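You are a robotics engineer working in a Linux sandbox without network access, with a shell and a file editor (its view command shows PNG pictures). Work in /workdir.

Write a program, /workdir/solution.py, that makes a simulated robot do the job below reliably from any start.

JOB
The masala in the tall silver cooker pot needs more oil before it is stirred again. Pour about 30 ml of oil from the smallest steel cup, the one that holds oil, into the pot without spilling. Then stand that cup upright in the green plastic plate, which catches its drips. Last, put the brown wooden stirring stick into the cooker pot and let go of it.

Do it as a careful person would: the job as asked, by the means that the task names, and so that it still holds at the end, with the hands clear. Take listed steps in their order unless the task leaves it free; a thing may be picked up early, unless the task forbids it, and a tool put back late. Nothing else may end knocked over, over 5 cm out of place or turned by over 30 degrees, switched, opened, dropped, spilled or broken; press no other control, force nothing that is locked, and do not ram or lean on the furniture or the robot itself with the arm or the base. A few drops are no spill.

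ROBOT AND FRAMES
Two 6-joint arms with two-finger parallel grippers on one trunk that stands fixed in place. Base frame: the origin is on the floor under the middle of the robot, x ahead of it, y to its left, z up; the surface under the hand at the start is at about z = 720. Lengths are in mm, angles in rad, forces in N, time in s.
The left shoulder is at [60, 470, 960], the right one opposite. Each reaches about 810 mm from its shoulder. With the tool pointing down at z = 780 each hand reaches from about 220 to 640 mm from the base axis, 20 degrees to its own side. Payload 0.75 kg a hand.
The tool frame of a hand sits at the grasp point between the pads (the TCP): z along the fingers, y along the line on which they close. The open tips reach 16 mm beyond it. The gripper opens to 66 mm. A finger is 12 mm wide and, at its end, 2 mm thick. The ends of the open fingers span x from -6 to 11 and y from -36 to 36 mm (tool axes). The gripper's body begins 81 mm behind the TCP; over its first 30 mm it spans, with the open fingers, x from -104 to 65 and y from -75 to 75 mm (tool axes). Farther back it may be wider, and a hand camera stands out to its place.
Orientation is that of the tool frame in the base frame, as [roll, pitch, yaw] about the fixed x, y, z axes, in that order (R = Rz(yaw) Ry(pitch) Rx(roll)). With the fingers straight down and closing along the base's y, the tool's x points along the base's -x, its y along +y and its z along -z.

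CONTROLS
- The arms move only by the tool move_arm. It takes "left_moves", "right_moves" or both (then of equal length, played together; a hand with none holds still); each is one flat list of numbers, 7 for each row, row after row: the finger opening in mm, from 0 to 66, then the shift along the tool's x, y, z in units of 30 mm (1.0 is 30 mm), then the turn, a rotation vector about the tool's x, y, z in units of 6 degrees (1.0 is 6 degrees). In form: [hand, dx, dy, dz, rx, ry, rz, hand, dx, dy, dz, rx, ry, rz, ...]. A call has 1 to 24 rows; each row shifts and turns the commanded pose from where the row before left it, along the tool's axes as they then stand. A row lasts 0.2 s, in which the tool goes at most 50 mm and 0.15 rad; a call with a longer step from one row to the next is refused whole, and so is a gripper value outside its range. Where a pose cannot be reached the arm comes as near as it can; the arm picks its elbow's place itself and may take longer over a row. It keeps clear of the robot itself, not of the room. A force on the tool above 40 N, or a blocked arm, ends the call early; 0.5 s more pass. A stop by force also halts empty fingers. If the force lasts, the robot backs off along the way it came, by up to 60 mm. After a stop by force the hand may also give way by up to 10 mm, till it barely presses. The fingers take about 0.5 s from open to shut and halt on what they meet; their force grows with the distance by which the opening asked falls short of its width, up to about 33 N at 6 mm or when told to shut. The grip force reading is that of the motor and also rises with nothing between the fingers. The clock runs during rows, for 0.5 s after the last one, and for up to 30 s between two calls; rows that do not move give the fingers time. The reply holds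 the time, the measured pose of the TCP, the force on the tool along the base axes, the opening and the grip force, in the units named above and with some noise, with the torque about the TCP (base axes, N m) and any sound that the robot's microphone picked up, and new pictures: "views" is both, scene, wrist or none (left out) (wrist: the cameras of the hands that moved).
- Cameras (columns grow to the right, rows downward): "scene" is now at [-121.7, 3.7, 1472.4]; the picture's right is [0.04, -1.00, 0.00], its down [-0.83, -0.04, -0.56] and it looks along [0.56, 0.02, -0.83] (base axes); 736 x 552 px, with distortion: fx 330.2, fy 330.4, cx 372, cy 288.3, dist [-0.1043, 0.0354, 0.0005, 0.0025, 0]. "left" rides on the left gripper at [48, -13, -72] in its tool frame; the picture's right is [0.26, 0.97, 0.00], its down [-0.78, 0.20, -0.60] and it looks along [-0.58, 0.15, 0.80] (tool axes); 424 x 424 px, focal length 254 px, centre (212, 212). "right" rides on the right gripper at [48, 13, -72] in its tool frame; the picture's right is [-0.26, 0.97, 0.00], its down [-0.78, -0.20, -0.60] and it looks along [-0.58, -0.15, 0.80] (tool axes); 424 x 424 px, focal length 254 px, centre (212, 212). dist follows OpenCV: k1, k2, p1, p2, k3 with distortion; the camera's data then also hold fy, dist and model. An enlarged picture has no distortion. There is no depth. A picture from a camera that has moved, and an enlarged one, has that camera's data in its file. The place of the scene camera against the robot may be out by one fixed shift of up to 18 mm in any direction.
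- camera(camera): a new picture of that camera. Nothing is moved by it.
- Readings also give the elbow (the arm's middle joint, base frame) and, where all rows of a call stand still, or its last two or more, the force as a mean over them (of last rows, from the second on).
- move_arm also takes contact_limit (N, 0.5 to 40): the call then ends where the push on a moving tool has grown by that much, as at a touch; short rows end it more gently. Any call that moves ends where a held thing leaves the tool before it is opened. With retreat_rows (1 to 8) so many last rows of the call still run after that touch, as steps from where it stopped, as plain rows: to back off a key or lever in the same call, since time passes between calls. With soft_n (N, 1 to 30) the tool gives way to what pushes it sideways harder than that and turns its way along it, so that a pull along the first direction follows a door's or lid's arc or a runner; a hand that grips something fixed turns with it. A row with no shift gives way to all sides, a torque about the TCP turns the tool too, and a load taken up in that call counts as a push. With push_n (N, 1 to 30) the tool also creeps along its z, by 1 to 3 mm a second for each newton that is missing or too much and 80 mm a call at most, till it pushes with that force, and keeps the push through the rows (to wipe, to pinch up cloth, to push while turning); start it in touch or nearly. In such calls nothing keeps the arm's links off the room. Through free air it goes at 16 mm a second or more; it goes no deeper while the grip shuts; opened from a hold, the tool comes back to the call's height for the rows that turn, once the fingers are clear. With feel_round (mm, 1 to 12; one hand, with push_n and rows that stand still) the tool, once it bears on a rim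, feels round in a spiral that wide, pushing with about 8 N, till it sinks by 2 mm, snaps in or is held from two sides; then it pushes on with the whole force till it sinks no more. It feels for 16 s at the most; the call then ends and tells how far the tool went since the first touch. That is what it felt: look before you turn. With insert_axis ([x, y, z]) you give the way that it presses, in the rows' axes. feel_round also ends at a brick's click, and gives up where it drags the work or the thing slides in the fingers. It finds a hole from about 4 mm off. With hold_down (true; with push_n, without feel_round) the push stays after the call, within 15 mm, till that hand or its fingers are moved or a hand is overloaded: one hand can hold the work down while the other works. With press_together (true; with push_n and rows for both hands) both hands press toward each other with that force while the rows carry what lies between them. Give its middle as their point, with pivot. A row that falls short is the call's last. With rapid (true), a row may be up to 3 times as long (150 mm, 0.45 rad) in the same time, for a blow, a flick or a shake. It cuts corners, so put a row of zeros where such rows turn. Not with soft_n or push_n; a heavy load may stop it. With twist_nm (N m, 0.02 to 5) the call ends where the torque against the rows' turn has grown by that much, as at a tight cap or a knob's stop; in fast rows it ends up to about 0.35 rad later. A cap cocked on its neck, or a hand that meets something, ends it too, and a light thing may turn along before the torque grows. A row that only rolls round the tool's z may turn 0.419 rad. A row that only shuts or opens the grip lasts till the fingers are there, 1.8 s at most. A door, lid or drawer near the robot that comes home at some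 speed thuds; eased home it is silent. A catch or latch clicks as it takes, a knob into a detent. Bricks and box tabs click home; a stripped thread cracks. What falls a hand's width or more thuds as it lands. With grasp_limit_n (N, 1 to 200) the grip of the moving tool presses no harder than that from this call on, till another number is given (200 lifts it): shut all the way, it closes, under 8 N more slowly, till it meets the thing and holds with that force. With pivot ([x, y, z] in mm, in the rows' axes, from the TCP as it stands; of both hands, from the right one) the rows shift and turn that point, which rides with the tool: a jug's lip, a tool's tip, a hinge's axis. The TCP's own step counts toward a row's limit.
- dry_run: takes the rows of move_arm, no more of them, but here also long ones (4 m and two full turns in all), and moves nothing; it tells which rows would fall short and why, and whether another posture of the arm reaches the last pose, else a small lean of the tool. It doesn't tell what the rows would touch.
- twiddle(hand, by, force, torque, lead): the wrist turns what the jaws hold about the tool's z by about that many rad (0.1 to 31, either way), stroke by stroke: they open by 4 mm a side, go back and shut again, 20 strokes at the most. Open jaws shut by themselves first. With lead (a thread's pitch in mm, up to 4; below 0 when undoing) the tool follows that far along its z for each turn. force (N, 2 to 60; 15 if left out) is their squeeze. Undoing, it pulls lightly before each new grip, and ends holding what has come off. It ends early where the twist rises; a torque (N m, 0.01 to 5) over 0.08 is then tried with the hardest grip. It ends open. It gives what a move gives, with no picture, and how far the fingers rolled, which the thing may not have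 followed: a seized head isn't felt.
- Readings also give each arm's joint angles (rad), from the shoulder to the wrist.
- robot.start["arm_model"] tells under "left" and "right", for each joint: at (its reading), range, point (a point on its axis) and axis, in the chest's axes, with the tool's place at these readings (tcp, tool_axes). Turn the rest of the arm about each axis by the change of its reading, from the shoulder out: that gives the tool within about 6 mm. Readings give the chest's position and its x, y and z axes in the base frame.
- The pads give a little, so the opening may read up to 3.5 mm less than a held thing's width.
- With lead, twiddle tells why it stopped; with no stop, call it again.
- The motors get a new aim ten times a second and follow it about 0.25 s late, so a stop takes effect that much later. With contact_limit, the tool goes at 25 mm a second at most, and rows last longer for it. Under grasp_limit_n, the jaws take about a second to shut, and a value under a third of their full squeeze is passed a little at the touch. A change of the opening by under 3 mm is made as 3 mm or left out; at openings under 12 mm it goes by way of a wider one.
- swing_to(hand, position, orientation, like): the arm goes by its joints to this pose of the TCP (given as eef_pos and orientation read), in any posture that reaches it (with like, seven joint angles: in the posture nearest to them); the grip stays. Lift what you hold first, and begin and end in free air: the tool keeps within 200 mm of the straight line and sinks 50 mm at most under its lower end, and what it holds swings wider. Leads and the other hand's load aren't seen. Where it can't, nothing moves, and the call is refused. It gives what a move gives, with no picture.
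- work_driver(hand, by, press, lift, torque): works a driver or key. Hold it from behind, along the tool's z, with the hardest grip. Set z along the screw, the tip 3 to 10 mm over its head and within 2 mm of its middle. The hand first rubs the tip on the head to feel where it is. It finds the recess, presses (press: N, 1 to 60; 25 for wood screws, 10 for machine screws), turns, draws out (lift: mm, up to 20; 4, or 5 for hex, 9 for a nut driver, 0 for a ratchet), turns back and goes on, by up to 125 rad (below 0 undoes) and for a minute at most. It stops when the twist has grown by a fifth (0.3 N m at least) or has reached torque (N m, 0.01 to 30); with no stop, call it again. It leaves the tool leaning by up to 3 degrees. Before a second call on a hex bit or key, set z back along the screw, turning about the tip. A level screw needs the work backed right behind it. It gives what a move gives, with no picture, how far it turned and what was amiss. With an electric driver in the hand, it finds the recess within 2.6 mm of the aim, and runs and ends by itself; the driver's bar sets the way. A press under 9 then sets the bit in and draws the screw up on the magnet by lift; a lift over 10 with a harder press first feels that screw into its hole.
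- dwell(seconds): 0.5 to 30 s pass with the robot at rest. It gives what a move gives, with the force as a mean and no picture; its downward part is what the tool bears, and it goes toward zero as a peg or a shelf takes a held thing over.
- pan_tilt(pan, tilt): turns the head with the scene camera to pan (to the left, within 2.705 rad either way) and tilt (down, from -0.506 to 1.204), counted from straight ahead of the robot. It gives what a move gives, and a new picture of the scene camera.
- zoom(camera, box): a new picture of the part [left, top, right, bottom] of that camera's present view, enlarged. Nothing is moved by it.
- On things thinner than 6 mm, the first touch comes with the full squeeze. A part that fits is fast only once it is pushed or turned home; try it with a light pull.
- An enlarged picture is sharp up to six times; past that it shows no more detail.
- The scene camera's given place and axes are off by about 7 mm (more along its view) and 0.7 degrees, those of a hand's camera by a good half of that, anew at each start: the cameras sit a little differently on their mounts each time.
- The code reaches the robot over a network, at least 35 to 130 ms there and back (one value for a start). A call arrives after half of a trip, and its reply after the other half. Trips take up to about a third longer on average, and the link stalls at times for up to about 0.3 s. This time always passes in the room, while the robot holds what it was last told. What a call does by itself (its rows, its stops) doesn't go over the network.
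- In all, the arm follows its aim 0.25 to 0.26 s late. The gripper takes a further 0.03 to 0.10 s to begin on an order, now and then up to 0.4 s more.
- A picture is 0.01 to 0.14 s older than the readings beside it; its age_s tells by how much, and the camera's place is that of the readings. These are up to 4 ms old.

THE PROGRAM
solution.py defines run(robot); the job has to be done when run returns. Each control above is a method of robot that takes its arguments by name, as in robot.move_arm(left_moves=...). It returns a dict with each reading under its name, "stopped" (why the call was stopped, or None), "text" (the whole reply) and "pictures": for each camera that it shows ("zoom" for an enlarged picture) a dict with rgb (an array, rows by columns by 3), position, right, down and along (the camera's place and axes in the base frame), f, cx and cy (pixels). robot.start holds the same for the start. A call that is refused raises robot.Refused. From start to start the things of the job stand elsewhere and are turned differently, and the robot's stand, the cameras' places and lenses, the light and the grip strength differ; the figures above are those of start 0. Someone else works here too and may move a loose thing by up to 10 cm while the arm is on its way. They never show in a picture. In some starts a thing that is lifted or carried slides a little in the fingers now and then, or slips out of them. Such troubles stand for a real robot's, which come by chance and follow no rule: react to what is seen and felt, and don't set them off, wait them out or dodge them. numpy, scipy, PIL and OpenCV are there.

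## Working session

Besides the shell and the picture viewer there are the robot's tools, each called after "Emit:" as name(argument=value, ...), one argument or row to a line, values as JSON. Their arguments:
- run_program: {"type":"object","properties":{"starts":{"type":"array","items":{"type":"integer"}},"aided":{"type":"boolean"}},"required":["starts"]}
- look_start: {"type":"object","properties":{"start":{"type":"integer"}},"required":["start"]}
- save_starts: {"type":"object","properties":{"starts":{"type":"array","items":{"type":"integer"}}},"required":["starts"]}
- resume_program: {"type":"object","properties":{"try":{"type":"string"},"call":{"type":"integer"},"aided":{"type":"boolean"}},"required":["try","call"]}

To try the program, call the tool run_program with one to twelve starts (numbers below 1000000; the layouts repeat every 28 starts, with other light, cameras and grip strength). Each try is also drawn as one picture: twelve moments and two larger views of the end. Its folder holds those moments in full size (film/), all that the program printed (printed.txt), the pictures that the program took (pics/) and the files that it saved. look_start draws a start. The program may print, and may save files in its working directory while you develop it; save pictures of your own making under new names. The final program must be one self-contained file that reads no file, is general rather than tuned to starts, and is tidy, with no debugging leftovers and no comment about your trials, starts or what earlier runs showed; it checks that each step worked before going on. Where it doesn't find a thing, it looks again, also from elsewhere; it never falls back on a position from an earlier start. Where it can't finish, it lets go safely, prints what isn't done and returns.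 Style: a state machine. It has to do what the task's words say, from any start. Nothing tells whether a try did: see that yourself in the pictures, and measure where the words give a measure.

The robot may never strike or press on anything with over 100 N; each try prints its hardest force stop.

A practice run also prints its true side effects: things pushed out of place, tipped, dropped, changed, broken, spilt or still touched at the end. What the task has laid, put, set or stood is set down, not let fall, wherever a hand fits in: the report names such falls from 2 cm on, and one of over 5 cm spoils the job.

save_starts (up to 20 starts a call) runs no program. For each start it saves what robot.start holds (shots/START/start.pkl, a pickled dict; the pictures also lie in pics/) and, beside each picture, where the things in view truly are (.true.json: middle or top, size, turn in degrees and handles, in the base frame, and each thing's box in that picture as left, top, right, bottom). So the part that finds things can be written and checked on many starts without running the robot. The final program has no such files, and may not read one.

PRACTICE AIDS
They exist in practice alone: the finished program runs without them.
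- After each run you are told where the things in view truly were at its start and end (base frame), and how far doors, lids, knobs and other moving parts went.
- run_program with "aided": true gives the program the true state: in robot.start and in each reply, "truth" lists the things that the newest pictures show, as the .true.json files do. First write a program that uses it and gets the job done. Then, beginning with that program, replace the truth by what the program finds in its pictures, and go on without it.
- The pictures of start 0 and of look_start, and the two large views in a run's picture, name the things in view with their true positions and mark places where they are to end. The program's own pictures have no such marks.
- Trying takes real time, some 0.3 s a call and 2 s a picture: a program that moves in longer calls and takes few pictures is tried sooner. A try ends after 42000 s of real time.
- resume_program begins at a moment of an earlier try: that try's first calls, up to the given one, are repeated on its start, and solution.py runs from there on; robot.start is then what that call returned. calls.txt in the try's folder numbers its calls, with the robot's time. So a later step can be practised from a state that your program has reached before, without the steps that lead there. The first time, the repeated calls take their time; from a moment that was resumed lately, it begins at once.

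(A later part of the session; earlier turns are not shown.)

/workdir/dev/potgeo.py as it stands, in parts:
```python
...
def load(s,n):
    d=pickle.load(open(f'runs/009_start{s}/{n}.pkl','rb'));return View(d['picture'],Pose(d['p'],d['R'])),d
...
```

Emit:
run_program(
  starts=[1,4,11,22],
  aided=true,
)

```text
start 1: the program ran to its end; ended at 177 s after 128 calls; force stops 0; side effects: none; picture: runs/012_start1/film.png
truly, at the start (base frame, mm): small oil cup middle [542.0, -240.0, 751.0], turned -28.0 degrees; pressure cooker pot middle [453.0, 22.0, 788.0], turned -88.0 degrees; green plastic plate middle [372.0, -218.0, 729.0], turned -98.0 degrees; wooden stirring stick middle [365.0, 427.0, 724.0], turned 119.0 degrees
truly, at the end (base frame, mm): small oil cup middle [541.0, -244.0, 751.0], turned -11.0 degrees; pressure cooker pot middle [453.0, 22.0, 788.0], turned -88.0 degrees; green plastic plate middle [372.0, -218.0, 729.0], turned -98.0 degrees; wooden stirring stick middle [365.0, 427.0, 724.0], turned 119.0 degrees
truly, parts that move: black gas knob turns from 0 (shut) to 160 (open) degrees: 0 at the start, 0 to 0 on the way, 0 at the end; power key slides from 0 (shut) to 2 (open) mm: -0 at the start, -0 to -0 on the way, -0 at the end
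d 1.55 5.99 open 46.40 [-4.8  0.  13.8] [-0.9 -5.5 -0.6]
RECOVER: the cup is not seen in the hand
===== RECOVER 129.70
held cup [0.19 0.01 0.87] moved 3.60 5.91 open 46.40 [-5.1  0.9 11.7] [ 2.8 -3.2 -0.7]
RECOVER: the cup is not seen in the hand
===== RECOVER 131.00
held cup [0.28 0.   0.78] moved 11.19 19.96 open 46.40 [0.4 2.2 6. ] [  5.3 -18.2  -0.1]
RECOVER: the cup is not seen in the hand
===== RECOVER 132.30
held cup [0.2  0.   0.83] moved 8.74 16.67 open 46.40 [-1.3  1.7  7.8] [  4.5 -15.   -0.2]
RECOVER: the cup is not seen in the hand
===== RECOVER 133.60
held cup [0.17 0.03 0.91] moved 3.41 4.54 open 46.40 [-5.2  0.4 11.8] [ 1.  -3.1 -0.7]
RECOVER: the cup is not seen in the hand
===== RECOVER 134.80
held cup [0.13 0.02 0.88] moved 3.33 6.09 open 46.40 [-4.8  0.6 12. ] [ 1.4 -4.7 -0.6]
RECOVER: the cup is not seen in the hand
===== RECOVER 136.10
held cup [0.13 0.03 0.89] moved 3.18 8.65 open 46.40 [-4.   0.1 12.4] [-0.5 -8.1 -0.8]
RECOVER: the cup is not seen in the hand
===== RECOVER 137.40
held cup [0.17 0.01 0.9 ] moved 2.85 7.01 open 46.40 [-4.5  0.  12.5] [-0.9 -6.5 -0.9]
RECOVER: the cup is not seen in the hand
===== RECOVER 138.60
held cup [0.21 0.   0.9 ] moved 6.26 5.58 open 46.40 [-5.   1.   8.9] [ 2.7 -2.8 -0.7]
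RECOVER: the cup is not seen in the hand
===== RECOVER 139.90
held cup [0.12 0.01 0.9 ] moved 0.87 5.61 open 46.40 [-5.   0.  14.7] [-0.8 -5.1 -0.9]
RECOVER: the cup is not seen in the hand
===== RECOVER 141.10
held cup [0.13 0.01 0.92] moved 1.34 3.96 open 46.40 [-5.2 -0.2 13.8] [-1.7 -3.6 -0.6]
RECOVER: the cup is not seen in the hand
===== RECOVER 142.30
held cup [0.11 0.01 0.89] moved 1.05 1.83 open 46.40 [-5.7 -0.3 14. ] [-1.9 -1.4 -0.7]
RECOVER: the cup is not seen in the hand
===== GIVE_UP 143.60
touch [ 551.4 -265.8  789. ] 4.10 [4.2, -0.4, 4.0]
touch [ 550.8 -265.4  784.7] 4.30 [2.6, -0.9, 3.8]
touch [ 549.9 -265.3  779.4] 5.30 [0.6, -1.1, 4.2]
touch [ 549.4 -265.4  774. ] 5.40 [0.0, -1.5, 4.9]
touch [ 548.2 -265.6  768.3] 5.70 [-4.3, -2.8, 5.1]
touch [ 547.3 -265.7  762.3] 6.00 [-5.6, -2.4, 6.3]
touch [ 546.5 -265.8  757.2] 5.10 [-7.1, -1.9, 5.1]
touch [ 546.3 -265.8  750.3] 6.90 [-10.9, -3.4, 7.5]
touch [ 545.8 -266.   746.1] 4.20 [-10.1, -2.7, 6.9]
touch [ 546.5 -265.9  740.3] 5.80 [-9.7, -2.0, 7.1]
touch [ 548.8 -265.2  739.7] 0.60 [-12.4, -3.6, 11.7]
touch [ 551.3 -264.6  739.3] 0.40 [-12.7, -3.2, 16.4]
Poured about 28.5 ml of oil into the pot.
Not done: the cup is not in the plate; the stick is not in the pot.

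start 4: the program ran to its end; ended at 207 s after 151 calls; force stops 0; side effects: none; picture: runs/012_start4/film.png
truly, at the start (base frame, mm): small oil cup middle [526.0, -281.0, 751.0], turned -5.0 degrees; pressure cooker pot middle [423.0, 109.0, 788.0], turned -98.0 degrees; green plastic plate middle [382.0, -319.0, 729.0], turned -79.0 degrees; wooden stirring stick middle [458.0, 508.0, 724.0], turned 120.0 degrees
truly, at the end (base frame, mm): small oil cup middle [384.0, -317.0, 755.0], turned 5.0 degrees; pressure cooker pot middle [422.0, 110.0, 788.0], turned -98.0 degrees; green plastic plate middle [387.0, -317.0, 729.0], turned -78.0 degrees; wooden stirring stick middle [412.0, 103.0, 770.0], turned -61.0 degrees
truly, parts that move: black gas knob turns from 0 (shut) to 160 (open) degrees: 0 at the start, 0 to 0 on the way, 0 at the end; power key slides from 0 (shut) to 2 (open) mm: -0 at the start, -0 to -0 on the way, -0 at the end; matchbox tray slides from 0 (shut) to 36 (open) mm: 0 at the start, 0 to 0 on the way, 0 at the end; brass gas spindle turns from 0 (shut) to 160 (open) degrees: 0 at the start, 0 to 0 on the way, 0 at the end; plus key slides from 0 (shut) to 2 (open) mm: -0 at the start, -0 to -0 on the way, -0 at the end
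 109.0, 788.0] yaw -98.0 tilt 0 z [720.0, 855.0]
held stick 0.96 [59.  -0.1 -0.2] swing -2.21 world [451.6 519.9 935.3] -7.82 16.30 TRUE [451.0, 517.0, 925.0] yaw 121.0 tilt 4 z [916.0, 934.0]
plan lay the stick into the pot ease 0.80 cost 0.07
held stick 0.93 [59.3 -0.1 -0.2] swing -1.90 world [451.9 519.7 935.3] -7.52 16.30 TRUE [451.0, 517.0, 925.0] yaw 121.0 tilt 4 z [916.0, 934.0]
held stick 0.98 [64.7 -0.1 -0.2] swing 3.39 world [420.7 116.5 959.9] 44.40 16.30 TRUE [415.0, 113.0, 953.0] yaw -63.0 tilt 47 z [877.0, 1029.0]
cooker pot recognise [414.8 114.  719.6] 0.16 [0.47 0.49 0.88 0.21]
locate cooker pot [414.8 114.  720. ] TRUE [423.0, 109.0, 788.0] yaw -98.0 tilt 0 z [720.0, 855.0]
held stick 1.00 [64.9 -0.1 -0.3] swing 3.63 world [421.2 109.6 949.3] 40.66 16.30 TRUE [416.0, 107.0, 943.0] yaw -60.0 tilt 43 z [871.0, 1015.0]
entry [418.4 109.3 718.6] [432.8 114.1 723.7] 1.08 [0.17 0.07 0.21 0.  ] [-12.5, 11.0, -4.6]
cooker pot recognise [414.9 113.9 719.6] 0.15 [0.47 0.5  0.91 0.21]
locate cooker pot [414.8 114.  720. ] TRUE [423.0, 109.0, 788.0] yaw -98.0 tilt 0 z [720.0, 855.0]
held stick 0.98 [64.9 -0.1 -0.3] swing 3.60 world [419.8 106.3 878.9] 40.21 16.30 TRUE [413.0, 102.0, 873.0] yaw -62.0 tilt 43 z [801.0, 944.0]
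entry [418.4 109.3 718.6] [437.3 106.6 716.4] 7.35 [0.13 0.11 0.17 0.  ] [2.0, -2.0, 5.8]
held stick 0.98 [64.8 -0.1 -0.3] swing 3.83 world [416.3 108.5 818.5] 37.34 16.30 TRUE [408.0, 105.0, 813.0] yaw -61.0 tilt 40 z [745.0, 881.0]
entry [418.4 109.3 718.6] [437.9 106.2 721.7] 4.41 [0.08 0.03 0.17 0.1 ] [3.2, -2.3, 5.4]
held stick 0.94 [65.5 -0.1 -0.1] swing -1.66 world [418.4 110.  781. ] 29.69 16.30 TRUE [410.0, 106.0, 778.0] yaw -62.0 tilt 30 z [724.0, 832.0]
release TRUE [410.0, 106.0, 778.0] yaw -62.0 tilt 30 z [724.0, 832.0] TRUE [423.0, 109.0, 788.0] yaw -98.0 tilt 0 z [720.0, 855.0] [-6.5, 4.4, 6.5]
===== LOOK_IN_POT 198.60
cooker pot recognise [414.6 114.9 719.3] 0.09 [0.46 0.46 0.79 0.23]
locate cooker pot [414.2 114.7 720. ] TRUE [422.0, 110.0, 788.0] yaw -98.0 tilt 0 z [720.0, 855.0]
cooker pot recognise [419.1 108.7 720.3] 0.26 [0.52 0.44 0.97 0.87]
pot [417.8 109.6 720. ] [0.52 0.44 0.97 0.87] lean [ 3.1 -2.8  0. ] TRUE [422.0, 110.0, 788.0] yaw -98.0 tilt 0 z [720.0, 855.0]
stick in pot 0.28
cooker pot recognise [414.3 114.7 719.4] 0.16 [0.5  0.5  0.92 0.26]
locate cooker pot [414.2 114.8 720. ] TRUE [422.0, 110.0, 788.0] yaw -98.0 tilt 0 z [720.0, 855.0]
Poured about 29.6 ml of oil into the pot.
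The job is done.

start 11: the program ran to its end; ended at 421 s after 321 calls; force stops 4, the hardest at 41 N; side effects: none; picture: runs/012_start11/film.png
truly, at the start (base frame, mm): small oil cup middle [490.0, -304.0, 751.0], turned -153.0 degrees; pressure cooker pot middle [379.0, 48.0, 788.0], turned 56.0 degrees; green plastic plate middle [304.0, -283.0, 729.0], turned -23.0 degrees; wooden stirring stick middle [463.0, 254.0, 724.0], turned -166.0 degrees; blue jar lid middle [648.0, -39.0, 838.0], turned -90.0 degrees; eggshell half middle [579.0, 9.0, 732.0], turned -150.0 degrees
truly, at the end (base frame, mm): small oil cup middle [305.0, -272.0, 755.0], turned -143.0 degrees; pressure cooker pot middle [379.0, 48.0, 788.0], turned 56.0 degrees; green plastic plate middle [309.0, -279.0, 729.0], turned -23.0 degrees; wooden stirring stick middle [383.0, 49.0, 771.0], turned -56.0 degrees
truly, parts that move: black gas knob turns from 0 (shut) to 160 (open) degrees: 0 at the start, 0 to 0 on the way, 0 at the end; power key slides from 0 (shut) to 2 (open) mm: -0 at the start, -0 to -0 on the way, -0 at the end; plus key slides from 0 (shut) to 2 (open) mm: -0 at the start, -0 to -0 on the way, -0 at the end; minus key slides from 0 (shut) to 2 (open) mm: -0 at the start, -0 to -0 on the way, -0 at the end; matchbox tray slides from 0 (shut) to 36 (open) mm: 0 at the start, 0 to 0 on the way, 0 at the end; brass gas spindle turns from 0 (shut) to 160 (open) degrees: 0 at the start, 0 to 0 on the way, 0 at the end
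  50.4 720. ] TRUE [379.0, 48.0, 788.0] yaw 56.0 tilt 0 z [720.0, 855.0]
held stick 1.00 [69.8 -0.2 -1.3] swing 1.64 world [424.6 283.4 926.5] 2.30 16.20 TRUE [425.0, 289.0, 924.0] yaw -165.0 tilt 4 z [911.0, 936.0]
plan lay the stick into the pot ease 0.91 cost 0.00
held stick 1.00 [69.9 -0.1 -1.4] swing 1.75 world [424.9 283.3 926.7] 2.38 16.20 TRUE [425.0, 289.0, 924.0] yaw -165.0 tilt 4 z [911.0, 936.0]
held stick 0.98 [70.  -0.1 -0.8] swing 2.31 world [380.8  52.1 983. ] 41.54 16.20 TRUE [384.0, 59.0, 978.0] yaw -57.0 tilt 43 z [906.0, 1051.0]
cooker pot recognise [378.2  50.7 715.3] 0.16 [0.47 0.44 0.82 0.38]
locate cooker pot [374.8  50.4 720. ] TRUE [379.0, 48.0, 788.0] yaw 56.0 tilt 0 z [720.0, 855.0]
held stick 0.98 [69.8 -0.1 -0.6] swing 2.06 world [380.3  40.3 942.8] 40.38 16.20 TRUE [384.0, 48.0, 938.0] yaw -55.0 tilt 43 z [867.0, 1009.0]
entry [380.3  44.8 718.6] [371.8  39.6 722.3] 1.19 [0.11 0.13 0.2  0.  ] [4.7, -6.7, 6.1]
cooker pot recognise [378.3  50.7 715.3] 0.12 [0.5  0.47 0.9  0.37]
locate cooker pot [374.8  50.4 720. ] TRUE [379.0, 48.0, 788.0] yaw 56.0 tilt 0 z [720.0, 855.0]
held stick 0.98 [69.5 -0.2 -0.4] swing 1.40 world [380.2  46.2 872.7] 39.83 16.20 TRUE [384.0, 54.0, 868.0] yaw -54.0 tilt 43 z [796.0, 939.0]
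entry [380.3  44.8 718.6] [372.   39.6 722.3] 1.39 [0.17 0.16 0.23 0.02] [1.8, -4.5, 6.5]
held stick 0.98 [69.4 -0.1 -0.6] swing 1.96 world [382.8  48.3 815.8] 37.17 16.20 TRUE [387.0, 56.0, 812.0] yaw -55.0 tilt 40 z [744.0, 880.0]
entry [380.3  44.8 718.6] [369.1  44.7 720.8] 7.87 [0.08 0.02 0.07 0.21] [-4.4, 8.0, 2.3]
held stick 0.98 [68.9 -0.3 -0. ] swing -3.92 world [379.9  45.5 782.5] 27.51 16.00 TRUE [383.0, 55.0, 778.0] yaw -55.0 tilt 30 z [724.0, 832.0]
release TRUE [383.0, 55.0, 778.0] yaw -55.0 tilt 30 z [724.0, 832.0] TRUE [379.0, 48.0, 788.0] yaw 56.0 tilt 0 z [720.0, 855.0] [-11.5, 16.3, 3.0]
===== LOOK_IN_POT 412.80
cooker pot recognise [378.4  50.7 715.3] 0.07 [0.48 0.4  0.79 0.33]
locate cooker pot [374.8  50.4 720. ] TRUE [379.0, 48.0, 788.0] yaw 56.0 tilt 0 z [720.0, 855.0]
cooker pot recognise [379.8  44.  719.1] 0.13 [0.47 0.46 0.93 0.73]
pot [379.9  44.9 719. ] [0.47 0.46 0.93 0.74] lean [0.2 2.7 0. ] TRUE [379.0, 48.0, 788.0] yaw 56.0 tilt 0 z [720.0, 855.0]
stick in pot 0.23
cooker pot recognise [378.3  50.7 715.3] 0.12 [0.49 0.46 0.94 0.33]
locate cooker pot [374.9  50.4 720. ] TRUE [379.0, 48.0, 788.0] yaw 56.0 tilt 0 z [720.0, 855.0]
Poured about 31.3 ml of oil into the pot.
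The job is done.

start 22: the program ran to its end; ended at 355 s after 264 calls; force stops 2, the hardest at 56 N; side effects: none; picture: runs/012_start22/film.png
truly, at the start (base frame, mm): small oil cup middle [473.0, -157.0, 751.0], turned -179.0 degrees; pressure cooker pot middle [362.0, 148.0, 788.0], turned 118.0 degrees; green plastic plate middle [299.0, -122.0, 729.0], turned -175.0 degrees; wooden stirring stick middle [487.0, 548.0, 724.0], turned 113.0 degrees; blue jar lid middle [648.0, 11.0, 838.0], turned -90.0 degrees; matchbox middle [622.0, 428.0, 727.0], turned -42.0 degrees
truly, at the end (base frame, mm): small oil cup middle [296.0, -128.0, 755.0], turned -164.0 degrees; pressure cooker pot middle [362.0, 148.0, 788.0], turned 118.0 degrees; green plastic plate middle [298.0, -125.0, 729.0], turned -176.0 degrees; wooden stirring stick middle [361.0, 149.0, 766.0], turned 141.0 degrees
truly, parts that move: black gas knob turns from 0 (shut) to 160 (open) degrees: 0 at the start, 0 to 0 on the way, 0 at the end; minus key slides from 0 (shut) to 2 (open) mm: -0 at the start, -0 to -0 on the way, -0 at the end; matchbox tray slides from 0 (shut) to 36 (open) mm: 0 at the start, 0 to 0 on the way, 0 at the end; brass gas spindle turns from 0 (shut) to 160 (open) degrees: 0 at the start, 0 to 0 on the way, 0 at the end
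's mouth
===== RECOVER 314.90
===== SURVEY 314.90
cooker pot recognise [346.7 140.8 706.7] 0.74 [0.49 0.47 0.96 0.4 ]
locate cooker pot [338.6 137.4 720. ] TRUE [362.0, 148.0, 788.0] yaw 118.0 tilt 0 z [720.0, 855.0]
===== LOOK_IN_POT 314.90
cooker pot recognise [346.7 140.8 706.7] 0.74 [0.49 0.48 0.96 0.39]
locate cooker pot [338.6 137.4 720. ] TRUE [362.0, 148.0, 788.0] yaw 118.0 tilt 0 z [720.0, 855.0]
cooker pot recognise [362.1 141.9 718.4] 0.02 [0.43 0.42 0.91 0.74]
pot [362.3 141.8 718.5] [0.43 0.42 0.91 0.74] lean [-2.1  4.5  0. ] TRUE [362.0, 148.0, 788.0] yaw 118.0 tilt 0 z [720.0, 855.0]
stick in pot 0.30
cooker pot recognise [346.7 140.7 706.7] 0.74 [0.48 0.47 0.96 0.38]
locate cooker pot [338.6 137.4 720. ] TRUE [362.0, 148.0, 788.0] yaw 118.0 tilt 0 z [720.0, 855.0]
===== TAKE_STICK 323.90
cooker pot recognise [346.7 140.8 706.7] 0.74 [0.49 0.48 0.96 0.39]
locate cooker pot [338.6 137.4 720. ] TRUE [362.0, 148.0, 788.0] yaw 118.0 tilt 0 z [720.0, 855.0]
stick recognise [398.6 147.7 683.9] 125.25 0.49
stick recognise [449.7  68.1 693. ] -52.61 0.23
stick recognise [407.3 161.9 660.6] 125.34 0.66
stick recognise [633.   27.5 714.2] 10.98 0.26
stick recognise [609.   25.8 743.8] 7.21 0.25
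stick recognise [405.4 155.6 662.5] 126.00 0.55
stick recognise [626.2  33.3 724.8] 11.96 0.28
stick recognise [407.4 620.5 723.4] 179.47 0.04
stick recognise [421.4 181.2 640.2] 124.22 0.69
stick recognise [377.8 121.6 759.3] 132.15 0.69
locate stirring stick [392.4 115.6 724.5] TRUE [361.0, 149.0, 766.0] yaw 141.0 tilt 22 z [724.0, 808.0]
TAKE_STICK: the stick is seen through the pot's mouth
===== RECOVER 345.90
===== SURVEY 345.90
cooker pot recognise [346.7 140.7 706.7] 0.76 [0.49 0.48 0.98 0.38]
locate cooker pot [338.6 137.4 720. ] TRUE [362.0, 148.0, 788.0] yaw 118.0 tilt 0 z [720.0, 855.0]
===== LOOK_IN_POT 345.90
cooker pot recognise [346.6 140.7 706.7] 0.77 [0.49 0.48 0.96 0.4 ]
locate cooker pot [338.6 137.3 720. ] TRUE [362.0, 148.0, 788.0] yaw 118.0 tilt 0 z [720.0, 855.0]
cooker pot recognise [361.5 142.  718.4] 0.07 [0.43 0.43 0.91 0.78]
pot [361.8 141.7 718.5] [0.43 0.43 0.91 0.78] lean [-2.1  4.4  0. ] TRUE [362.0, 148.0, 788.0] yaw 118.0 tilt 0 z [720.0, 855.0]
stick in pot 0.30
cooker pot recognise [346.7 140.7 706.7] 0.77 [0.48 0.48 0.97 0.37]
locate cooker pot [338.6 137.4 720. ] TRUE [362.0, 148.0, 788.0] yaw 118.0 tilt 0 z [720.0, 855.0]
===== GIVE_UP 354.90
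Poured about 29.8 ml of oil into the pot.
Not done: the stick is not in the pot.
```

```bash
cd /workdir && cat > dev/pp.sh <<'E'
#!/bin/bash
# short print of a run
grep -v "recognise\|^locate cooker\|^locate green" runs/$1/printed.txt | sed 's/TRUE //; s/np.float64//g' | cut -c1-190 | sed -n "${2:-1},${3:-400}p"
E
chmod +x dev/pp.sh; dev/pp.sh 012_start1 1 70
```

```text
left mount share 0.90 [0.8 1.1 3.4]
right mount share 0.92 [-4.4  1.  -0.1]
===== SURVEY 0.00
===== TAKE_CUP 6.40
locate oil cup [ 551.7 -245.4  720. ] [542.0, -240.0, 751.0] yaw -28.0 tilt 0 z [720.0, 782.0]
plan reach the cup's place ease 0.99 cost 0.09
standing cup [ 549.5 -237.5  726. ] [0.99 0.59 1.  ] [542.0, -240.0, 751.0] yaw -28.0 tilt 0 z [720.0, 782.0]
standing cup [ 558.1 -261.6  721.6] [0.93 0.8  0.62] [542.0, -240.0, 751.0] yaw -28.0 tilt 0 z [720.0, 782.0]
stage (40, 85) miss [1.2 6.7 1.7] lean [-4.8 -0.7  0. ] [1.9, 2.1, 4.3]
standing cup [ 559.2 -260.2  721. ] [0.82 0.82 0.58] [542.0, -240.0, 751.0] yaw -28.0 tilt 0 z [720.0, 782.0]
stage (35, 55) miss [3.7 1.1 3.7] lean [-4.2 -0.9  0. ] [-11.9, 0.4, 4.8]
standing cup [ 557.  -257.7  721.7] [0.83 0.87 0.72] [542.0, -240.0, 751.0] yaw -28.0 tilt 0 z [720.0, 782.0]
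stage (17, 25) miss [1.8 4.2 0.1] lean [-4.  -1.1  0. ] [-10.4, -3.7, 6.4]
standing cup [ 557.  -257.4  722.1] [0.88 0.88 0.72] [542.0, -240.0, 751.0] yaw -28.0 tilt 0 z [720.0, 782.0]
stage (17, 25) miss [1.  3.2 0.4] lean [-4.  -1.1  0. ] [5.4, -0.3, 2.4]
standing cup [ 557. -258.  722.] [0.79 0.88 0.79] [542.0, -240.0, 751.0] yaw -28.0 tilt 0 z [720.0, 782.0]
stage (17, 25) miss [0.5 1.1 1.9] lean [-4.  -1.1  0. ] [-11.0, -1.1, 4.8]
standing cup [ 555.4 -256.9  722. ] [0.86 0.82 0.96] [542.0, -240.0, 751.0] yaw -28.0 tilt 0 z [720.0, 782.0]
stage (0, 0) miss [0.3 5.  2.4] lean [-3.8 -1.2  0. ] [-10.0, -3.7, 7.0]
standing cup [ 555.  -258.3  721.9] [0.68 0.67 0.99] [542.0, -240.0, 751.0] yaw -28.0 tilt 0 z [720.0, 782.0]
stage (0, 0) miss [2.6 0.6 2.2] lean [-3.6 -1.3  0. ] [-6.4, -0.3, 3.0]
closed 53.10
held cup [0.7  0.66 1.  ] moved 0.96 0.20 open 53.10 [2.8 0.3 2.4] [0.14 0.2  0.07]
held cup [0.7  0.66 0.99] moved 1.02 0.29 open 53.10 [2.6 0.4 2.4] [0.26 0.39 0.07]
held cup [0.59 0.66 1.  ] moved 0.91 0.23 open 53.10 [2.6 0.2 2.5] [0.13 0.5  0.07]
===== POUR 36.80
plan pour into the pot ease 1.00 cost 0.00
held cup [0.48 0.6  1.  ] moved 0.58 0.48 open 53.10 [ 2.7 -0.3  2.6] [-0.49  0.32  0.07]
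over cooker pot offset [ 8.5 -1.1  0. ] True 11.59
plan pour into the pot ease 1.00 cost 0.00
held cup [0.44 0.61 1.  ] moved 0.73 0.18 open 53.10 [ 2.7 -0.   2.5] [-0.18  0.39  0.09]
over cooker pot offset [ 7.5 -3.4  0. ] True 2.57
held cup [0.49 0.6  1.  ] moved 0.76 0.16 open 53.10 [2.7 0.  2.5] [-0.14  0.42  0.06]
gauge 50.00 1.00 3.08 [450.0, 8.0, 897.0] yaw -13.0 tilt 2 z [865.0, 930.0] [460.4   0.  871.3]
held cup [0.34 0.79 0.32] moved 0.73 0.79 open 53.10 [ 3.  -0.5  2.6] [-0.73 -0.02  0.07]
held cup [0.36 0.69 0.46] moved 0.89 0.16 open 52.90 [2.9 0.1 2.6] [0.   0.16 0.07]
tipped [454.0, 9.0, 885.0] yaw 87.0 tilt 62 z [830.0, 940.0] [492.7  15.4 880.7]
held cup [0.5  0.66 1.  ] moved 8.24 1.35 open 50.60 [-3.6  0.1  7.7] [-1.2  0.9 -0.1]
gauge 30.99 0.99 0.17 [451.0, 2.0, 905.0] yaw -3.0 tilt 1 z [873.0, 936.0] [461.4  -5.8 879.8]
PASS 0 tilt 63.51 reached 61.60 error 0.27 left 30.99 poured 19.01
held cup [0.31 0.82 0.32] moved 0.29 0.33 open 50.60 [-3.3  0.   7.7] [-1.2  0.6 -0.1]
held cup [0.33 0.68 0.36] moved 0.48 0.52 open 50.60 [-3.3 -0.3  7.8] [-1.4  0.5 -0. ]
tipped [453.0, 12.0, 892.0] yaw 102.0 tilt 68 z [837.0, 947.0] [493.   18.4 890.2]
held cup [0.49 0.67 1.  ] moved 0.17 0.28 open 50.60 [-3.5  0.2  7.6] [-0.93  0.93 -0.06]
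gauge 21.75 0.99 0.45 [456.0, 7.0, 900.0] yaw -3.0 tilt 1 z [868.0, 932.0] [465.6   0.1 875.1]
PASS 1 tilt 68.31 reached 67.23 error -0.03 left 21.75 poured 28.25
held cup [0.34 0.83 0.31] moved 2.03 2.90 open 50.00 [-3.6 -0.3  9.7] [-1.5 -1.9 -0.3]
held cup [0.33 0.69 0.38] moved 0.19 0.20 open 50.00 [-3.6 -0.5  9.8] [-1.7 -1.9 -0.3]
tipped [454.0, 13.0, 896.0] yaw 103.0 tilt 68 z [841.0, 951.0] [493.4  19.5 894.3]
held cup [0.2  0.49 1.  ] moved 5.82 2.37 open 49.70 [-5.7 -0.1 15.1] [-1.9  0.4 -0.7]
gauge 21.55 0.99 0.27 [455.0, 7.0, 905.0] yaw -2.0 tilt 1 z [873.0, 937.0] [462.8  -0.5 880.5]
PASS 2 tilt 68.31 reached 67.66 error -1.46 left 21.55 poured 28.45
===== PLACE_CUP 117.20
plan reach the cup's place ease 0.96 cost 0.00
held cup [0.12 0.02 0.92] moved 2.81 4.64 open 46.40 [-6.   0.8 12.4] [ 2.4 -1.5 -0.7]
PLACE_CUP: the cup is not seen in the hand
===== RECOVER 122.80
held cup [0.27 0.01 0.86] moved 13.51 20.44 open 46.40 [-0.   4.6  3.8] [ 11.2 -15.3   0.5]
RECOVER: the cup is not seen in the hand
===== RECOVER 127.10
held cup [0.18 0.02 0.88] moved 1.16 1.20 open 46.40 [-5.9 -0.1 13.9] [-1.2 -0.6 -0.7]
RECOVER: the cup is not seen in the hand
===== RECOVER 128.50
held cup [0.12 0.03 0.9 ] moved 1.55 5.99 open 46.40 [-4.8  0.  13.8] [-0.9 -5.5 -0.6]
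RECOVER: the cup is not seen in the hand
===== RECOVER 129.70
held cup [0.19 0.01 0.87] moved 3.60 5.91 open 46.40 [-5.1  0.9 11.7] [ 2.8 -3.2 -0.7]
RECOVER: the cup is not seen in the hand
===== RECOVER 131.00
held cup [0.28 0.   0.78] moved 11.19 19.96 open 46.40 [0.4 2.2 6. ] [  5.3 -18.2  -0.1]
```

```bash
cd /workdir && dev/pp.sh 012_start11 | grep -v "^held cup\|^standing" | awk '/^touch \[/{n++; if(n%4)next} {print}' | head -120
```

```text
left mount share 0.92 [ 1.5 -2.1  0.6]
right mount share 0.76 [-1.7 -9.9 12.2]
===== SURVEY 0.00
===== TAKE_CUP 6.30
locate oil cup [ 481.5 -298.4  720. ] [490.0, -304.0, 751.0] yaw -153.0 tilt 0 z [720.0, 782.0]
plan reach the cup's place ease 0.99 cost 0.04
stage (40, 85) miss [4.2 3.2 4.5] lean [-5.3 -0.6  0. ] [-13.5, 0.7, 4.8]
stage (35, 55) miss [2.3 0.1 0.2] lean [-5.  -0.5  0. ] [-9.5, -1.3, 6.9]
stage (17, 25) miss [2.3 4.5 0.5] lean [-4.8 -0.6  0. ] [-12.4, -0.1, 6.9]
stage (17, 25) miss [4.3 4.2 1.3] lean [-4.8 -0.6  0. ] [3.0, -1.1, 3.5]
stage (17, 25) miss [2.1 0.7 2.2] lean [-4.8 -0.5  0. ] [-9.7, 0.5, 5.5]
stage (0, 0) miss [1.1 3.1 1.7] lean [-4.6 -0.5  0. ] [-12.0, -3.0, 8.9]
stage (0, 0) miss [2.1 1.3 2. ] lean [-4.6 -0.5  0. ] [-2.6, -2.3, 5.6]
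closed 51.20
===== POUR 38.30
plan pour into the pot ease 1.00 cost 0.00
over cooker pot offset [ 8.7 -3.4  0. ] True 13.04
plan pour into the pot ease 1.00 cost 0.00
over cooker pot offset [ 9.  -4.4  0. ] True 1.01
gauge 50.22 0.94 6.33 [362.0, 35.0, 915.0] yaw -125.0 tilt 5 z [881.0, 950.0] [374.8  33.3 875.4]
tipped [362.0, 35.0, 910.0] yaw -51.0 tilt 61 z [862.0, 958.0] [402.1  48.7 889.7]
gauge 33.50 0.92 1.40 [368.0, 34.0, 916.0] yaw -128.0 tilt 3 z [882.0, 950.0] [376.3  30.2 877.6]
PASS 0 tilt 63.39 reached 63.20 error -2.65 left 33.50 poured 16.72
tipped [363.0, 37.0, 912.0] yaw -49.0 tilt 69 z [867.0, 957.0] [404.9  55.2 898.8]
gauge 18.93 0.85 0.77 [369.0, 33.0, 915.0] yaw -128.0 tilt 1 z [884.0, 947.0] [379.6  31.3 876.9]
PASS 1 tilt 68.17 reached 70.38 error -1.37 left 18.93 poured 31.30
===== PLACE_CUP 101.90
plan reach the cup's place ease 0.96 cost 0.00
over green plate offset [21.  -4.3  0. ] True 12.03
plan reach the cup's place ease 0.96 cost 0.00
over green plate offset [23.1 -5.4  0. ] True 2.37
gauge 18.12 0.80 7.13 [295.0, -284.0, 826.0] yaw -138.0 tilt 6 z [791.0, 862.0] [ 315.5 -281.6  794. ]
touch [ 322.1 -284.3  749.5] 5.40 [-6.3, -0.6, 10.7]
STOPPED stopped in row 4 (right hand): the force on the tool passed its limit at 41 N (the readings are from after the stop); the commanded pose is now the measured one [1.4, 0.5, -2.9] [ 32
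PLACE_CUP: the right arm was stopped: stopped in row 4 (right hand): the force on the tool passed its limit at 41 N (the readings are from after the stop); the commanded pose is now the meas
===== RECOVER 124.90
===== SURVEY 129.70
===== PLACE_CUP 129.70
plan reach the cup's place ease 0.96 cost 0.00
over green plate offset [29.3 -4.8  0. ] True 6.14
gauge 19.13 0.82 1.47 [295.0, -281.0, 829.0] yaw -139.0 tilt 2 z [796.0, 862.0] [ 322.1 -280.3  796.7]
touch [ 331.2 -285.9  754.4] 4.30 [-5.7, -2.1, 11.0]
STOPPED stopped in row 3 (right hand): the force on the tool passed its limit at 40 N (the readings are from after the stop); the commanded pose is now the measured one [-2.6, -1.8, -0.1] [ 
PLACE_CUP: the right arm was stopped: stopped in row 3 (right hand): the force on the tool passed its limit at 40 N (the readings are from after the stop); the commanded pose is now the meas
===== RECOVER 151.20
===== SURVEY 156.00
===== PLACE_CUP 156.00
plan reach the cup's place ease 0.96 cost 0.00
over green plate offset [32.2 -6.6  0. ] True 3.33
gauge 19.13 0.85 0.48 [308.0, -278.0, 829.0] yaw -139.0 tilt 0 z [797.0, 860.0] [ 334.4 -278.2  796.6]
touch [ 335.1 -287.4  760.7] 4.70 [-6.2, -2.8, 10.5]
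STOPPED stopped in row 4 (right hand): the force on the tool passed its limit at 40 N (the readings are from after the stop); the commanded pose is now the measured one [-2.2, 0.5, -1.1] [ 3
PLACE_CUP: the right arm was stopped: stopped in row 4 (right hand): the force on the tool passed its limit at 40 N (the readings are from after the stop); the commanded pose is now the meas
===== RECOVER 174.70
===== SURVEY 179.30
===== PLACE_CUP 179.30
plan reach the cup's place ease 0.96 cost 0.00
over green plate offset [27.5 -3.2  0. ] True 5.78
gauge 19.33 0.80 0.29 [306.0, -283.0, 830.0] yaw -140.0 tilt 2 z [797.0, 863.0] [ 332.7 -281.2  797.9]
touch [ 330.2 -284.1  759.1] 6.70 [-6.9, -0.8, 10.2]
touch [ 333.  -282.   743.6] 2.10 [-10.9, -7.1, 20.5]
set down [ 332.2 -277.2  726.5] 1.79 [305.0, -276.0, 762.0] yaw -138.0 tilt 3 z [729.0, 795.0]
===== CHECK_CUP 206.00
locate oil cup [ 302.3 -266.7  720. ] [305.0, -272.0, 755.0] yaw -143.0 tilt 0 z [724.0, 786.0]
===== LOOK_IN_POT 212.90
pot [380.3  44.8 718.6] [0.44 0.48 0.93 0.79] lean [0.1 2.7 0. ] [379.0, 48.0, 788.0] yaw 56.0 tilt 0 z [720.0, 855.0]
stick in pot 0.03
===== TAKE_STICK 221.80
locate stirring stick [460.6 254.2 724.5] [463.0, 254.0, 724.0] yaw -166.0 tilt 0 z [720.0, 729.0]
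plan take the stick ease 0.54 cost 0.48
lying stick [393.8 234.2 723.8] -165.84 pitch -0.06 1.00 [463.0, 254.0, 724.0] yaw -166.0 tilt 0 z [720.0, 729.0]
lying stick [393.8 234.2 723.8] -165.84 pitch 0.00 0.00 [436.0, 206.0, 724.0] yaw -166.0 tilt 0 z [720.0, 729.0]
TAKE_STICK: the stick is not seen lying where it was
===== RECOVER 242.20
===== SURVEY 244.30
===== TAKE_STICK 252.60
locate stirring stick [436.1 207.4 724.5] [436.0, 206.0, 724.0] yaw -166.0 tilt 0 z [720.0, 729.0]
===== SHIFT_STICK 252.60
plan shift the stick ease 1.00 cost 0.11
lying stick [503.3 220.9 725.8] -165.33 pitch 0.70 1.00 [436.0, 206.0, 724.0] yaw -166.0 tilt 0 z [720.0, 729.0]
lying stick [504.2 219.7 725.4] -165.17 pitch 2.93 1.00 [436.0, 206.0, 724.0] yaw -166.0 tilt 0 z [720.0, 729.0]
lying stick [505.5 219.5 725.6] -164.80 pitch 5.52 1.00 [436.0, 206.0, 724.0] yaw -166.0 tilt 0 z [720.0, 729.0]
touch [507.5 220.9 737.7] 1.70 [-16.6, 10.0, 9.2]
lying stick [506.7 219.4 725.5] -164.20 pitch 6.63 1.00 [436.0, 206.0, 724.0] yaw -166.0 tilt 0 z [720.0, 729.0]
touched; miss [-0.8  0.4  1.3] [507.4 220.  737.5] grip -70 6.00 0.00 0
closed 23.00
held stick 0.71 [-70.8   0.   -1.3] swing 3.79 world [439.9 201.4 730.6] 3.82 23.00 [438.0, 206.0, 725.0] yaw -165.0 tilt 0 z [720.0, 730.0]
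touch [511.2 307.4 760.8] -0.10 [1.8, -0.9, 2.5]
touch [508.  309.7 746.6] 5.80 [-2.5, 0.3, 5.2]
===== SURVEY 309.60
===== TAKE_STICK 314.20
locate stirring stick [435.1 294.  724.5] [437.0, 294.0, 724.0] yaw -165.0 tilt 0 z [720.0, 729.0]
plan take the stick ease 1.00 cost 0.17
lying stick [368.4 268.5 722.5] -164.83 pitch 0.05 1.00 [437.0, 294.0, 724.0] yaw -165.0 tilt 0 z [720.0, 729.0]
lying stick [368.7 267.4 723. ] -165.03 pitch 0.05 1.00 [437.0, 294.0, 724.0] yaw -165.0 tilt 0 z [720.0, 729.0]
lying stick [369.3 267.3 724.4] -165.11 pitch 0.25 1.00 [437.0, 294.0, 724.0] yaw -165.0 tilt 0 z [720.0, 729.0]
touch [362.6 269.4 750.5] 3.26 [-9.8, 6.6, 7.0]
touch [363.7 268.4 736.7] 0.30 [-13.3, 8.6, 23.0]
STOPPED stopped in row 4 (left hand): the force on the tool passed its limit at 40 N (the readings are from after the stop); the commanded pose is now the measured one [-0.5, 0.5, 7.5] [363.
TAKE_STICK: the left arm was stopped: stopped in row 4 (left hand): the force on the tool passed its limit at 40 N (the readings are from after the stop); the commanded pose is now the measu
===== RECOVER 341.60
===== SURVEY 343.60
===== TAKE_STICK 352.20
locate stirring stick [436.9 294.4 724.5] [437.0, 294.0, 724.0] yaw -165.0 tilt 0 z [720.0, 729.0]
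plan take the stick ease 1.00 cost 0.17
lying stick [368.5 268.3 722.2] -164.90 pitch 0.08 1.00 [437.0, 294.0, 724.0] yaw -165.0 tilt 0 z [720.0, 729.0]
lying stick [369.  267.3 723.7] -165.00 pitch 0.06 1.00 [437.0, 294.0, 724.0] yaw -165.0 tilt 0 z [720.0, 729.0]
lying stick [369.3 267.3 724.6] -165.08 pitch 0.15 1.00 [437.0, 294.0, 724.0] yaw -165.0 tilt 0 z [720.0, 729.0]
touch [364.9 265.1 737.6] 5.00 [-5.4, 4.8, 7.8]
lying stick [369.  266.5 723.8] -165.17 pitch 0.25 1.00 [437.0, 294.0, 724.0] yaw -165.0 tilt 0 z [720.0, 729.0]
touched; miss [ 0.3 -3.9 -0. ] [366.1 261.7 736.6] grip 68 6.00 0.00 1
closed 16.30
held stick 0.98 [67.3 -0.4 -0.6] swing -0.48 world [435.8 279.3 725.4] -0.59 16.30 [439.0, 290.0, 725.0] yaw -163.0 tilt 0 z [720.0, 730.0]
===== PLACE_STICK 390.80
held stick 1.00 [69.8 -0.2 -1.3] swing 1.64 world [424.6 283.4 926.5] 2.30 16.20 [425.0, 289.0, 924.0] yaw -165.0 tilt 4 z [911.0, 936.0]
plan lay the stick into the pot ease 0.91 cost 0.00
held stick 1.00 [69.9 -0.1 -1.4] swing 1.75 world [424.9 283.3 926.7] 2.38 16.20 [425.0, 289.0, 924.0] yaw -165.0 tilt 4 z [911.0, 936.0]
held stick 0.98 [70.  -0.1 -0.8] swing 2.31 world [380.8  52.1 983. ] 41.54 16.20 [384.0, 59.0, 978.0] yaw -57.0 tilt 43 z [906.0, 1051.0]
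held stick 0.98 [69.8 -0.1 -0.6] swing 2.06 world [380.3  40.3 942.8] 40.38 16.20 [384.0, 48.0, 938.0] yaw -55.0 tilt 43 z [867.0, 1009.0]
entry [380.3  44.8 718.6] [371.8  39.6 722.3] 1.19 [0.11 0.13 0.2  0.  ] [4.7, -6.7, 6.1]
```

```bash
cd /workdir && dev/pp.sh 012_start22 | sed -n '/LOOK_IN_POT/,$p' | head -60
```

```text
===== LOOK_IN_POT 122.70
pot [361.7 142.5 717.4] [0.4  0.49 0.91 0.81] lean [-2.   4.4  0. ] [362.0, 148.0, 788.0] yaw 118.0 tilt 0 z [720.0, 855.0]
stick in pot 0.05
===== TAKE_STICK 130.60
locate stirring stick [458.8 531.3 724.5] [487.0, 548.0, 724.0] yaw 113.0 tilt 0 z [720.0, 729.0]
plan take the stick ease 0.83 cost 0.06
lying stick [438.9 614.7 721.6] 106.04 pitch 3.73 1.00 [487.0, 548.0, 724.0] yaw 113.0 tilt 0 z [720.0, 729.0]
lying stick [644.6 326.1 581.2] 83.99 pitch 1.70 0.62 [423.0, 519.0, 724.0] yaw 110.0 tilt 0 z [720.0, 729.0]
TAKE_STICK: the stick is not seen lying where it was
===== RECOVER 147.30
===== SURVEY 149.60
===== TAKE_STICK 154.60
locate stirring stick [396.9 503.2 724.5] [423.0, 519.0, 724.0] yaw 110.0 tilt 0 z [720.0, 729.0]
plan take the stick ease 0.83 cost 0.06
lying stick [375.9 586.7 720.7] 103.16 pitch 3.17 1.00 [423.0, 519.0, 724.0] yaw 110.0 tilt 0 z [720.0, 729.0]
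lying stick [384.7 580.2 721.6] 102.39 pitch 2.72 1.00 [423.0, 519.0, 724.0] yaw 110.0 tilt 0 z [720.0, 729.0]
lying stick [389.6 579.4 723.1] 102.28 pitch 2.39 1.00 [423.0, 519.0, 724.0] yaw 110.0 tilt 0 z [720.0, 729.0]
touch [391.3 578.2 745.4] 4.80 [-10.9, -3.1, 7.6]
touch [391.9 578.5 740.7] 4.70 [-8.8, -3.1, 8.3]
touch [392.1 578.4 737.6] 3.10 [-9.5, -2.4, 14.0]
touch [392.5 578.7 737.3] 0.30 [-13.4, -3.3, 26.3]
STOPPED stopped in row 4 (left hand): the force on the tool passed its limit at 40 N (the readings are from after the stop); the commanded pose is now the measured one [0.8, 2.9, 9.8] [392.2
TAKE_STICK: the left arm was stopped: stopped in row 4 (left hand): the force on the tool passed its limit at 40 N (the readings are from after the stop); the commanded pose is now the measu
===== RECOVER 180.20
===== SURVEY 182.20
===== TAKE_STICK 187.70
locate stirring stick [396.8 503.4 724.5] [423.0, 519.0, 724.0] yaw 110.0 tilt 0 z [720.0, 729.0]
plan take the stick ease 0.83 cost 0.06
lying stick [375.4 586.9 721.6] 103.08 pitch 3.17 1.00 [423.0, 519.0, 724.0] yaw 110.0 tilt 0 z [720.0, 729.0]
lying stick [385.1 580.6 721.6] 102.43 pitch 2.58 1.00 [423.0, 519.0, 724.0] yaw 110.0 tilt 0 z [720.0, 729.0]
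lying stick [389.2 579.6 723.3] 102.29 pitch 2.45 1.00 [423.0, 519.0, 724.0] yaw 110.0 tilt 0 z [720.0, 729.0]
touch [391.8 578.1 744.2] 3.10 [-7.0, -2.5, 7.9]
touch [392.  578.4 739.3] 4.90 [-6.8, -2.6, 7.5]
touch [392.2 578.2 737.4] 1.90 [-10.8, -2.1, 17.1]
touch [392.6 578.5 737.1] 0.30 [-17.5, -3.3, 33.1]
lying stick [392.3 579.9 722.7] 102.14 pitch 2.06 0.99 [423.0, 519.0, 724.0] yaw 110.0 tilt 0 z [720.0, 729.0]
touched; miss [ 0.1 -1.7 -0.4] [390.7 579.3 737.1] grip 68 12.00 0.00 0
STOPPED stopped in row 1 (left hand): the force on the tool passed its limit at 56 N (the readings are from after the stop); the commanded pose is now the measured one [5.1, 1.2, -0.1] [390.
TAKE_STICK: the left arm was stopped: stopped in row 1 (left hand): the force on the tool passed its limit at 56 N (the readings are from after the stop); the commanded pose is now the measu
===== RECOVER 214.10
held stick 0.90 [68.9 -0.2  0.5] swing 1.22 world [397.4 508.3 913.7] 0.71 16.30 [414.0, 508.0, 920.0] yaw 110.0 tilt 2 z [912.0, 928.0]
held stick 0.98 [68.7 -0.2  0.6] swing 2.29 world [406.1 512.7 923.5] 2.40 16.30 [422.0, 512.0, 932.0] yaw 110.0 tilt 2 z [925.0, 939.0]
===== SURVEY 218.10
===== PLACE_STICK 218.10
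held stick 1.00 [68.8 -0.2  0.5] swing 2.30 world [406.4 512.8 923.9] 2.43 16.30 [422.0, 512.0, 932.0] yaw 110.0 tilt 2 z [925.0, 939.0]
plan lay the stick into the pot ease 0.80 cost 0.00
held stick 1.00 [68.8 -0.2  0.5] swing 2.30 world [406.6 513.  924. ] 2.44 16.30 [422.0, 512.0, 932.0] yaw 110.0 tilt 2 z [925.0, 939.0]
held stick 0.99 [68.7 -0.2  0.7] swing 2.33 world [365.  144.1 970.2] 39.47 16.20 [366.0, 149.0, 972.0] yaw 139.0 tilt 39 z [905.0, 1039.0]
held stick 0.99 [68.6 -0.2  0.6] swing 2.48 world [363.3 141.5 951.2] 39.79 16.20 [365.0, 147.0, 953.0] yaw 138.0 tilt 39 z [887.0, 1020.0]
entry [361.7 142.5 717.4] [357.  142.1 716.9] 0.96 [0.23 0.29 0.44 0.36] [2.6, -2.8, 7.2]
held stick 1.00 [68.8 -0.2  0.6] swing 2.46 world [360.4 142.3 871.5] 40.06 16.20 [362.0, 147.0, 874.0] yaw 138.0 tilt 40 z [807.0, 942.0]
entry [361.7 142.5 717.4] [357.9 142.2 716.2] 1.15 [0.29 0.3  0.49 0.37] [3.1, -2.7, 6.7]
held stick 1.00 [68.7 -0.2  0.6] swing 2.40 world [362.1 142.6 820. ] 36.97 16.20 [364.0, 148.0, 822.0] yaw 140.0 tilt 37 z [759.0, 885.0]
entry [361.7 142.5 717.4] [358.5 142.2 716.4] 1.17 [0.16 0.09 0.37 0.42] [2.3, -4.0, 6.2]
held stick 0.85 [70.6 -0.1  0.8] swing 0.07 world [362.7 140.9 775.2] 30.85 16.20 [364.0, 149.0, 778.0] yaw 140.0 tilt 30 z [724.0, 833.0]
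release [364.0, 149.0, 778.0] yaw 140.0 tilt 30 z [724.0, 833.0] TRUE [362.0, 148.0, 788.0] yaw 118.0 tilt 0 z [720.0, 855.0] [2.9, -3.5, 7.9]
===== TAKE_STICK 238.50
locate stirring stick [367.  157.3 724.5] [361.0, 149.0, 766.0] yaw 141.0 tilt 22 z [724.0, 808.0]
TAKE_STICK: the stick is seen through the pot's mouth
===== RECOVER 238.50
```

```bash
cd /workdir && python3 - <<'E'
import glob,cv2,numpy as np,pickle
fs=sorted(glob.glob('runs/012_start1/pics/*right.png'))
print(len(fs),[f[-13:-10] for f in fs])
ims=[]
for f in [fs[i] for i in (9,14,16,17,20,22,23,24)]:
    a=cv2.imread(f);cv2.putText(a,f[-13:],(4,14),0,.5,(0,0,255));ims.append(a)
cv2.imwrite('/tmp/h2.png',np.vstack([np.hstack(ims[i:i+4]) for i in range(0,8,4)]))
for run in ('012_start1','012_start4','012_start11','012_start22'):
    d=pickle.load(open(f'runs/{run}/moves.pkl','rb'))
    print(run,[(round(e['r']['clock']),e['r']['right_opening'],e['r']['right_gripper_force']) for e in d['log'] if e['side']=='right' and e['rows'][0,0]==0][:26])
E
dev/pp.sh 012_start11 | sed -n '/PLACE_CUP 101/,/RECOVER 151/p' | grep "touch\|held cup\|STOP" | cut -c1-120
```

```text
39 ['000', '015', '017', '021', '023', '025', '030', '032', '036', '039', '041', '043', '047', '053', '057', '060', '064', '068', '072', '076', '081', '085', '089', '094', '098', '100', '102', '105', '107', '109', '111', '113', '115', '118', '120', '122', '124', '126', '128']
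012_start1 [(32, 53.1, 33.0), (34, 53.1, 33.2), (37, 53.1, 32.7), (41, 53.1, 33.1), (43, 53.1, 33.1), (44, 53.1, 32.6), (53, 53.1, 33.1), (56, 53.1, 33.0), (68, 50.6, 31.8), (76, 50.6, 31.8), (79, 50.6, 31.7), (90, 50.6, 31.2), (91, 50.6, 31.4), (99, 50.0, 30.6), (102, 50.0, 29.9), (114, 49.7, 28.4), (115, 49.7, 28.6), (123, 46.4, 31.5), (127, 46.4, 31.6), (128, 46.4, 32.0), (130, 46.4, 31.7), (131, 46.4, 31.3), (132, 46.4, 31.8), (134, 46.4, 31.6), (135, 46.4, 31.2), (136, 46.4, 31.8)]
012_start4 [(30, 51.4, 32.7), (32, 51.1, 32.7), (35, 50.6, 31.1), (40, 50.6, 31.2), (42, 50.6, 31.1), (44, 50.6, 31.3), (45, 50.6, 31.1), (53, 50.6, 31.4), (56, 50.6, 30.9), (68, 50.6, 30.8), (68, 50.6, 31.0), (76, 50.6, 30.6), (79, 50.6, 31.3), (90, 50.6, 30.8), (92, 50.6, 30.7), (100, 50.4, 29.7), (102, 50.4, 30.0), (103, 50.4, 30.2), (105, 50.4, 30.0), (110, 50.4, 30.3), (111, 50.4, 30.1), (112, 50.4, 29.6), (114, 50.4, 30.2), (115, 50.4, 30.0), (116, 50.4, 29.4), (118, 50.4, 29.4)]
012_start11 [(33, 51.2, 29.8), (35, 50.8, 29.2), (38, 50.8, 29.2), (44, 50.8, 29.2), (45, 50.0, 26.6), (47, 50.0, 26.5), (48, 50.0, 26.6), (49, 50.0, 26.7), (50, 50.0, 27.1), (58, 50.0, 26.9), (61, 49.5, 24.8), (72, 49.0, 29.7), (73, 49.0, 30.2), (75, 49.0, 30.0), (83, 49.0, 29.6), (86, 49.0, 30.0), (97, 49.0, 29.5), (98, 49.0, 29.6), (99, 49.0, 29.4), (108, 48.8, 29.4), (108, 48.8, 29.5), (110, 48.8, 28.8), (112, 48.8, 28.9), (116, 48.8, 29.3), (118, 48.8, 29.1), (119, 48.8, 29.5)]
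012_start22 [(27, 52.3, 32.9), (29, 52.3, 33.0), (32, 52.3, 32.7), (37, 52.3, 33.6), (39, 52.3, 33.4), (47, 52.3, 33.0), (50, 52.3, 32.8), (62, 52.2, 32.7), (62, 52.2, 32.6), (70, 52.2, 32.7), (74, 52.2, 32.6), (85, 52.2, 32.2), (86, 52.2, 32.0), (94, 52.2, 32.5), (95, 52.2, 32.3), (100, 52.2, 32.2), (102, 52.2, 32.3), (103, 52.2, 32.6), (104, 52.2, 32.4), (106, 52.2, 32.5), (107, 52.2, 32.6), (109, 52.1, 32.1), (110, 51.3, 29.4), (112, 51.2, 29.1)]
held cup [0.46 1.   1.  ] moved 1.14 2.59 open 48.80 [-9.3  3.2  3.9] [-1.3  8.2 -0.3]
held cup [0.46 1.   1.  ] moved 0.04 0.05 open 48.80 [-9.3  3.2  3.9] [-1.3  8.2 -0.3]
held cup [0.46 1.   1.  ] moved 0.03 0.04 open 48.80 [-9.3  3.2  3.9] [-1.3  8.2 -0.3]
touch [ 320.9 -283.6  764.1] 6.50 [-7.4, -0.8, 10.9]
touch [ 321.  -283.7  759.6] 4.50 [-5.7, -0.6, 11.2]
touch [ 320.9 -284.6  754.9] 4.70 [-4.8, -0.3, 10.5]
touch [ 322.1 -284.3  749.5] 5.40 [-6.3, -0.6, 10.7]
touch [ 323.3 -285.   746.7] 2.80 [-4.3, -2.2, 22.1]
STOPPED stopped in row 4 (right hand): the force on the tool passed its limit at 41 N (the readings are from after the s
held cup [0.51 0.99 1.  ] moved 0.18 0.23 open 48.80 [-9.2  3.1  3.9] [-1.5  8.1 -0.3]
held cup [0.49 1.   1.  ] moved 0.17 0.18 open 48.80 [-9.1  3.1  3.9] [-1.4  8.1 -0.3]
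held cup [0.51 1.   0.99] moved 0.18 0.19 open 48.80 [-9.1  3.1  3.9] [-1.4  8.  -0.3]
touch [ 330.4 -285.6  764.3] 5.80 [-6.6, -0.1, 9.7]
touch [ 330.1 -285.5  758.7] 5.60 [-7.3, -1.4, 10.4]
touch [ 331.2 -285.9  754.4] 4.30 [-5.7, -2.1, 11.0]
touch [ 330.9 -285.7  750.8] 3.60 [-6.9, -0.4, 10.6]
touch [ 331.4 -286.3  744.5] 6.30 [-6.3, -0.4, 11.7]
touch [ 333.3 -286.5  743.7] 0.80 [-11.6, -5.4, 32.9]
STOPPED stopped in row 3 (right hand): the force on the tool passed its limit at 40 N (the readings are from after the s
```

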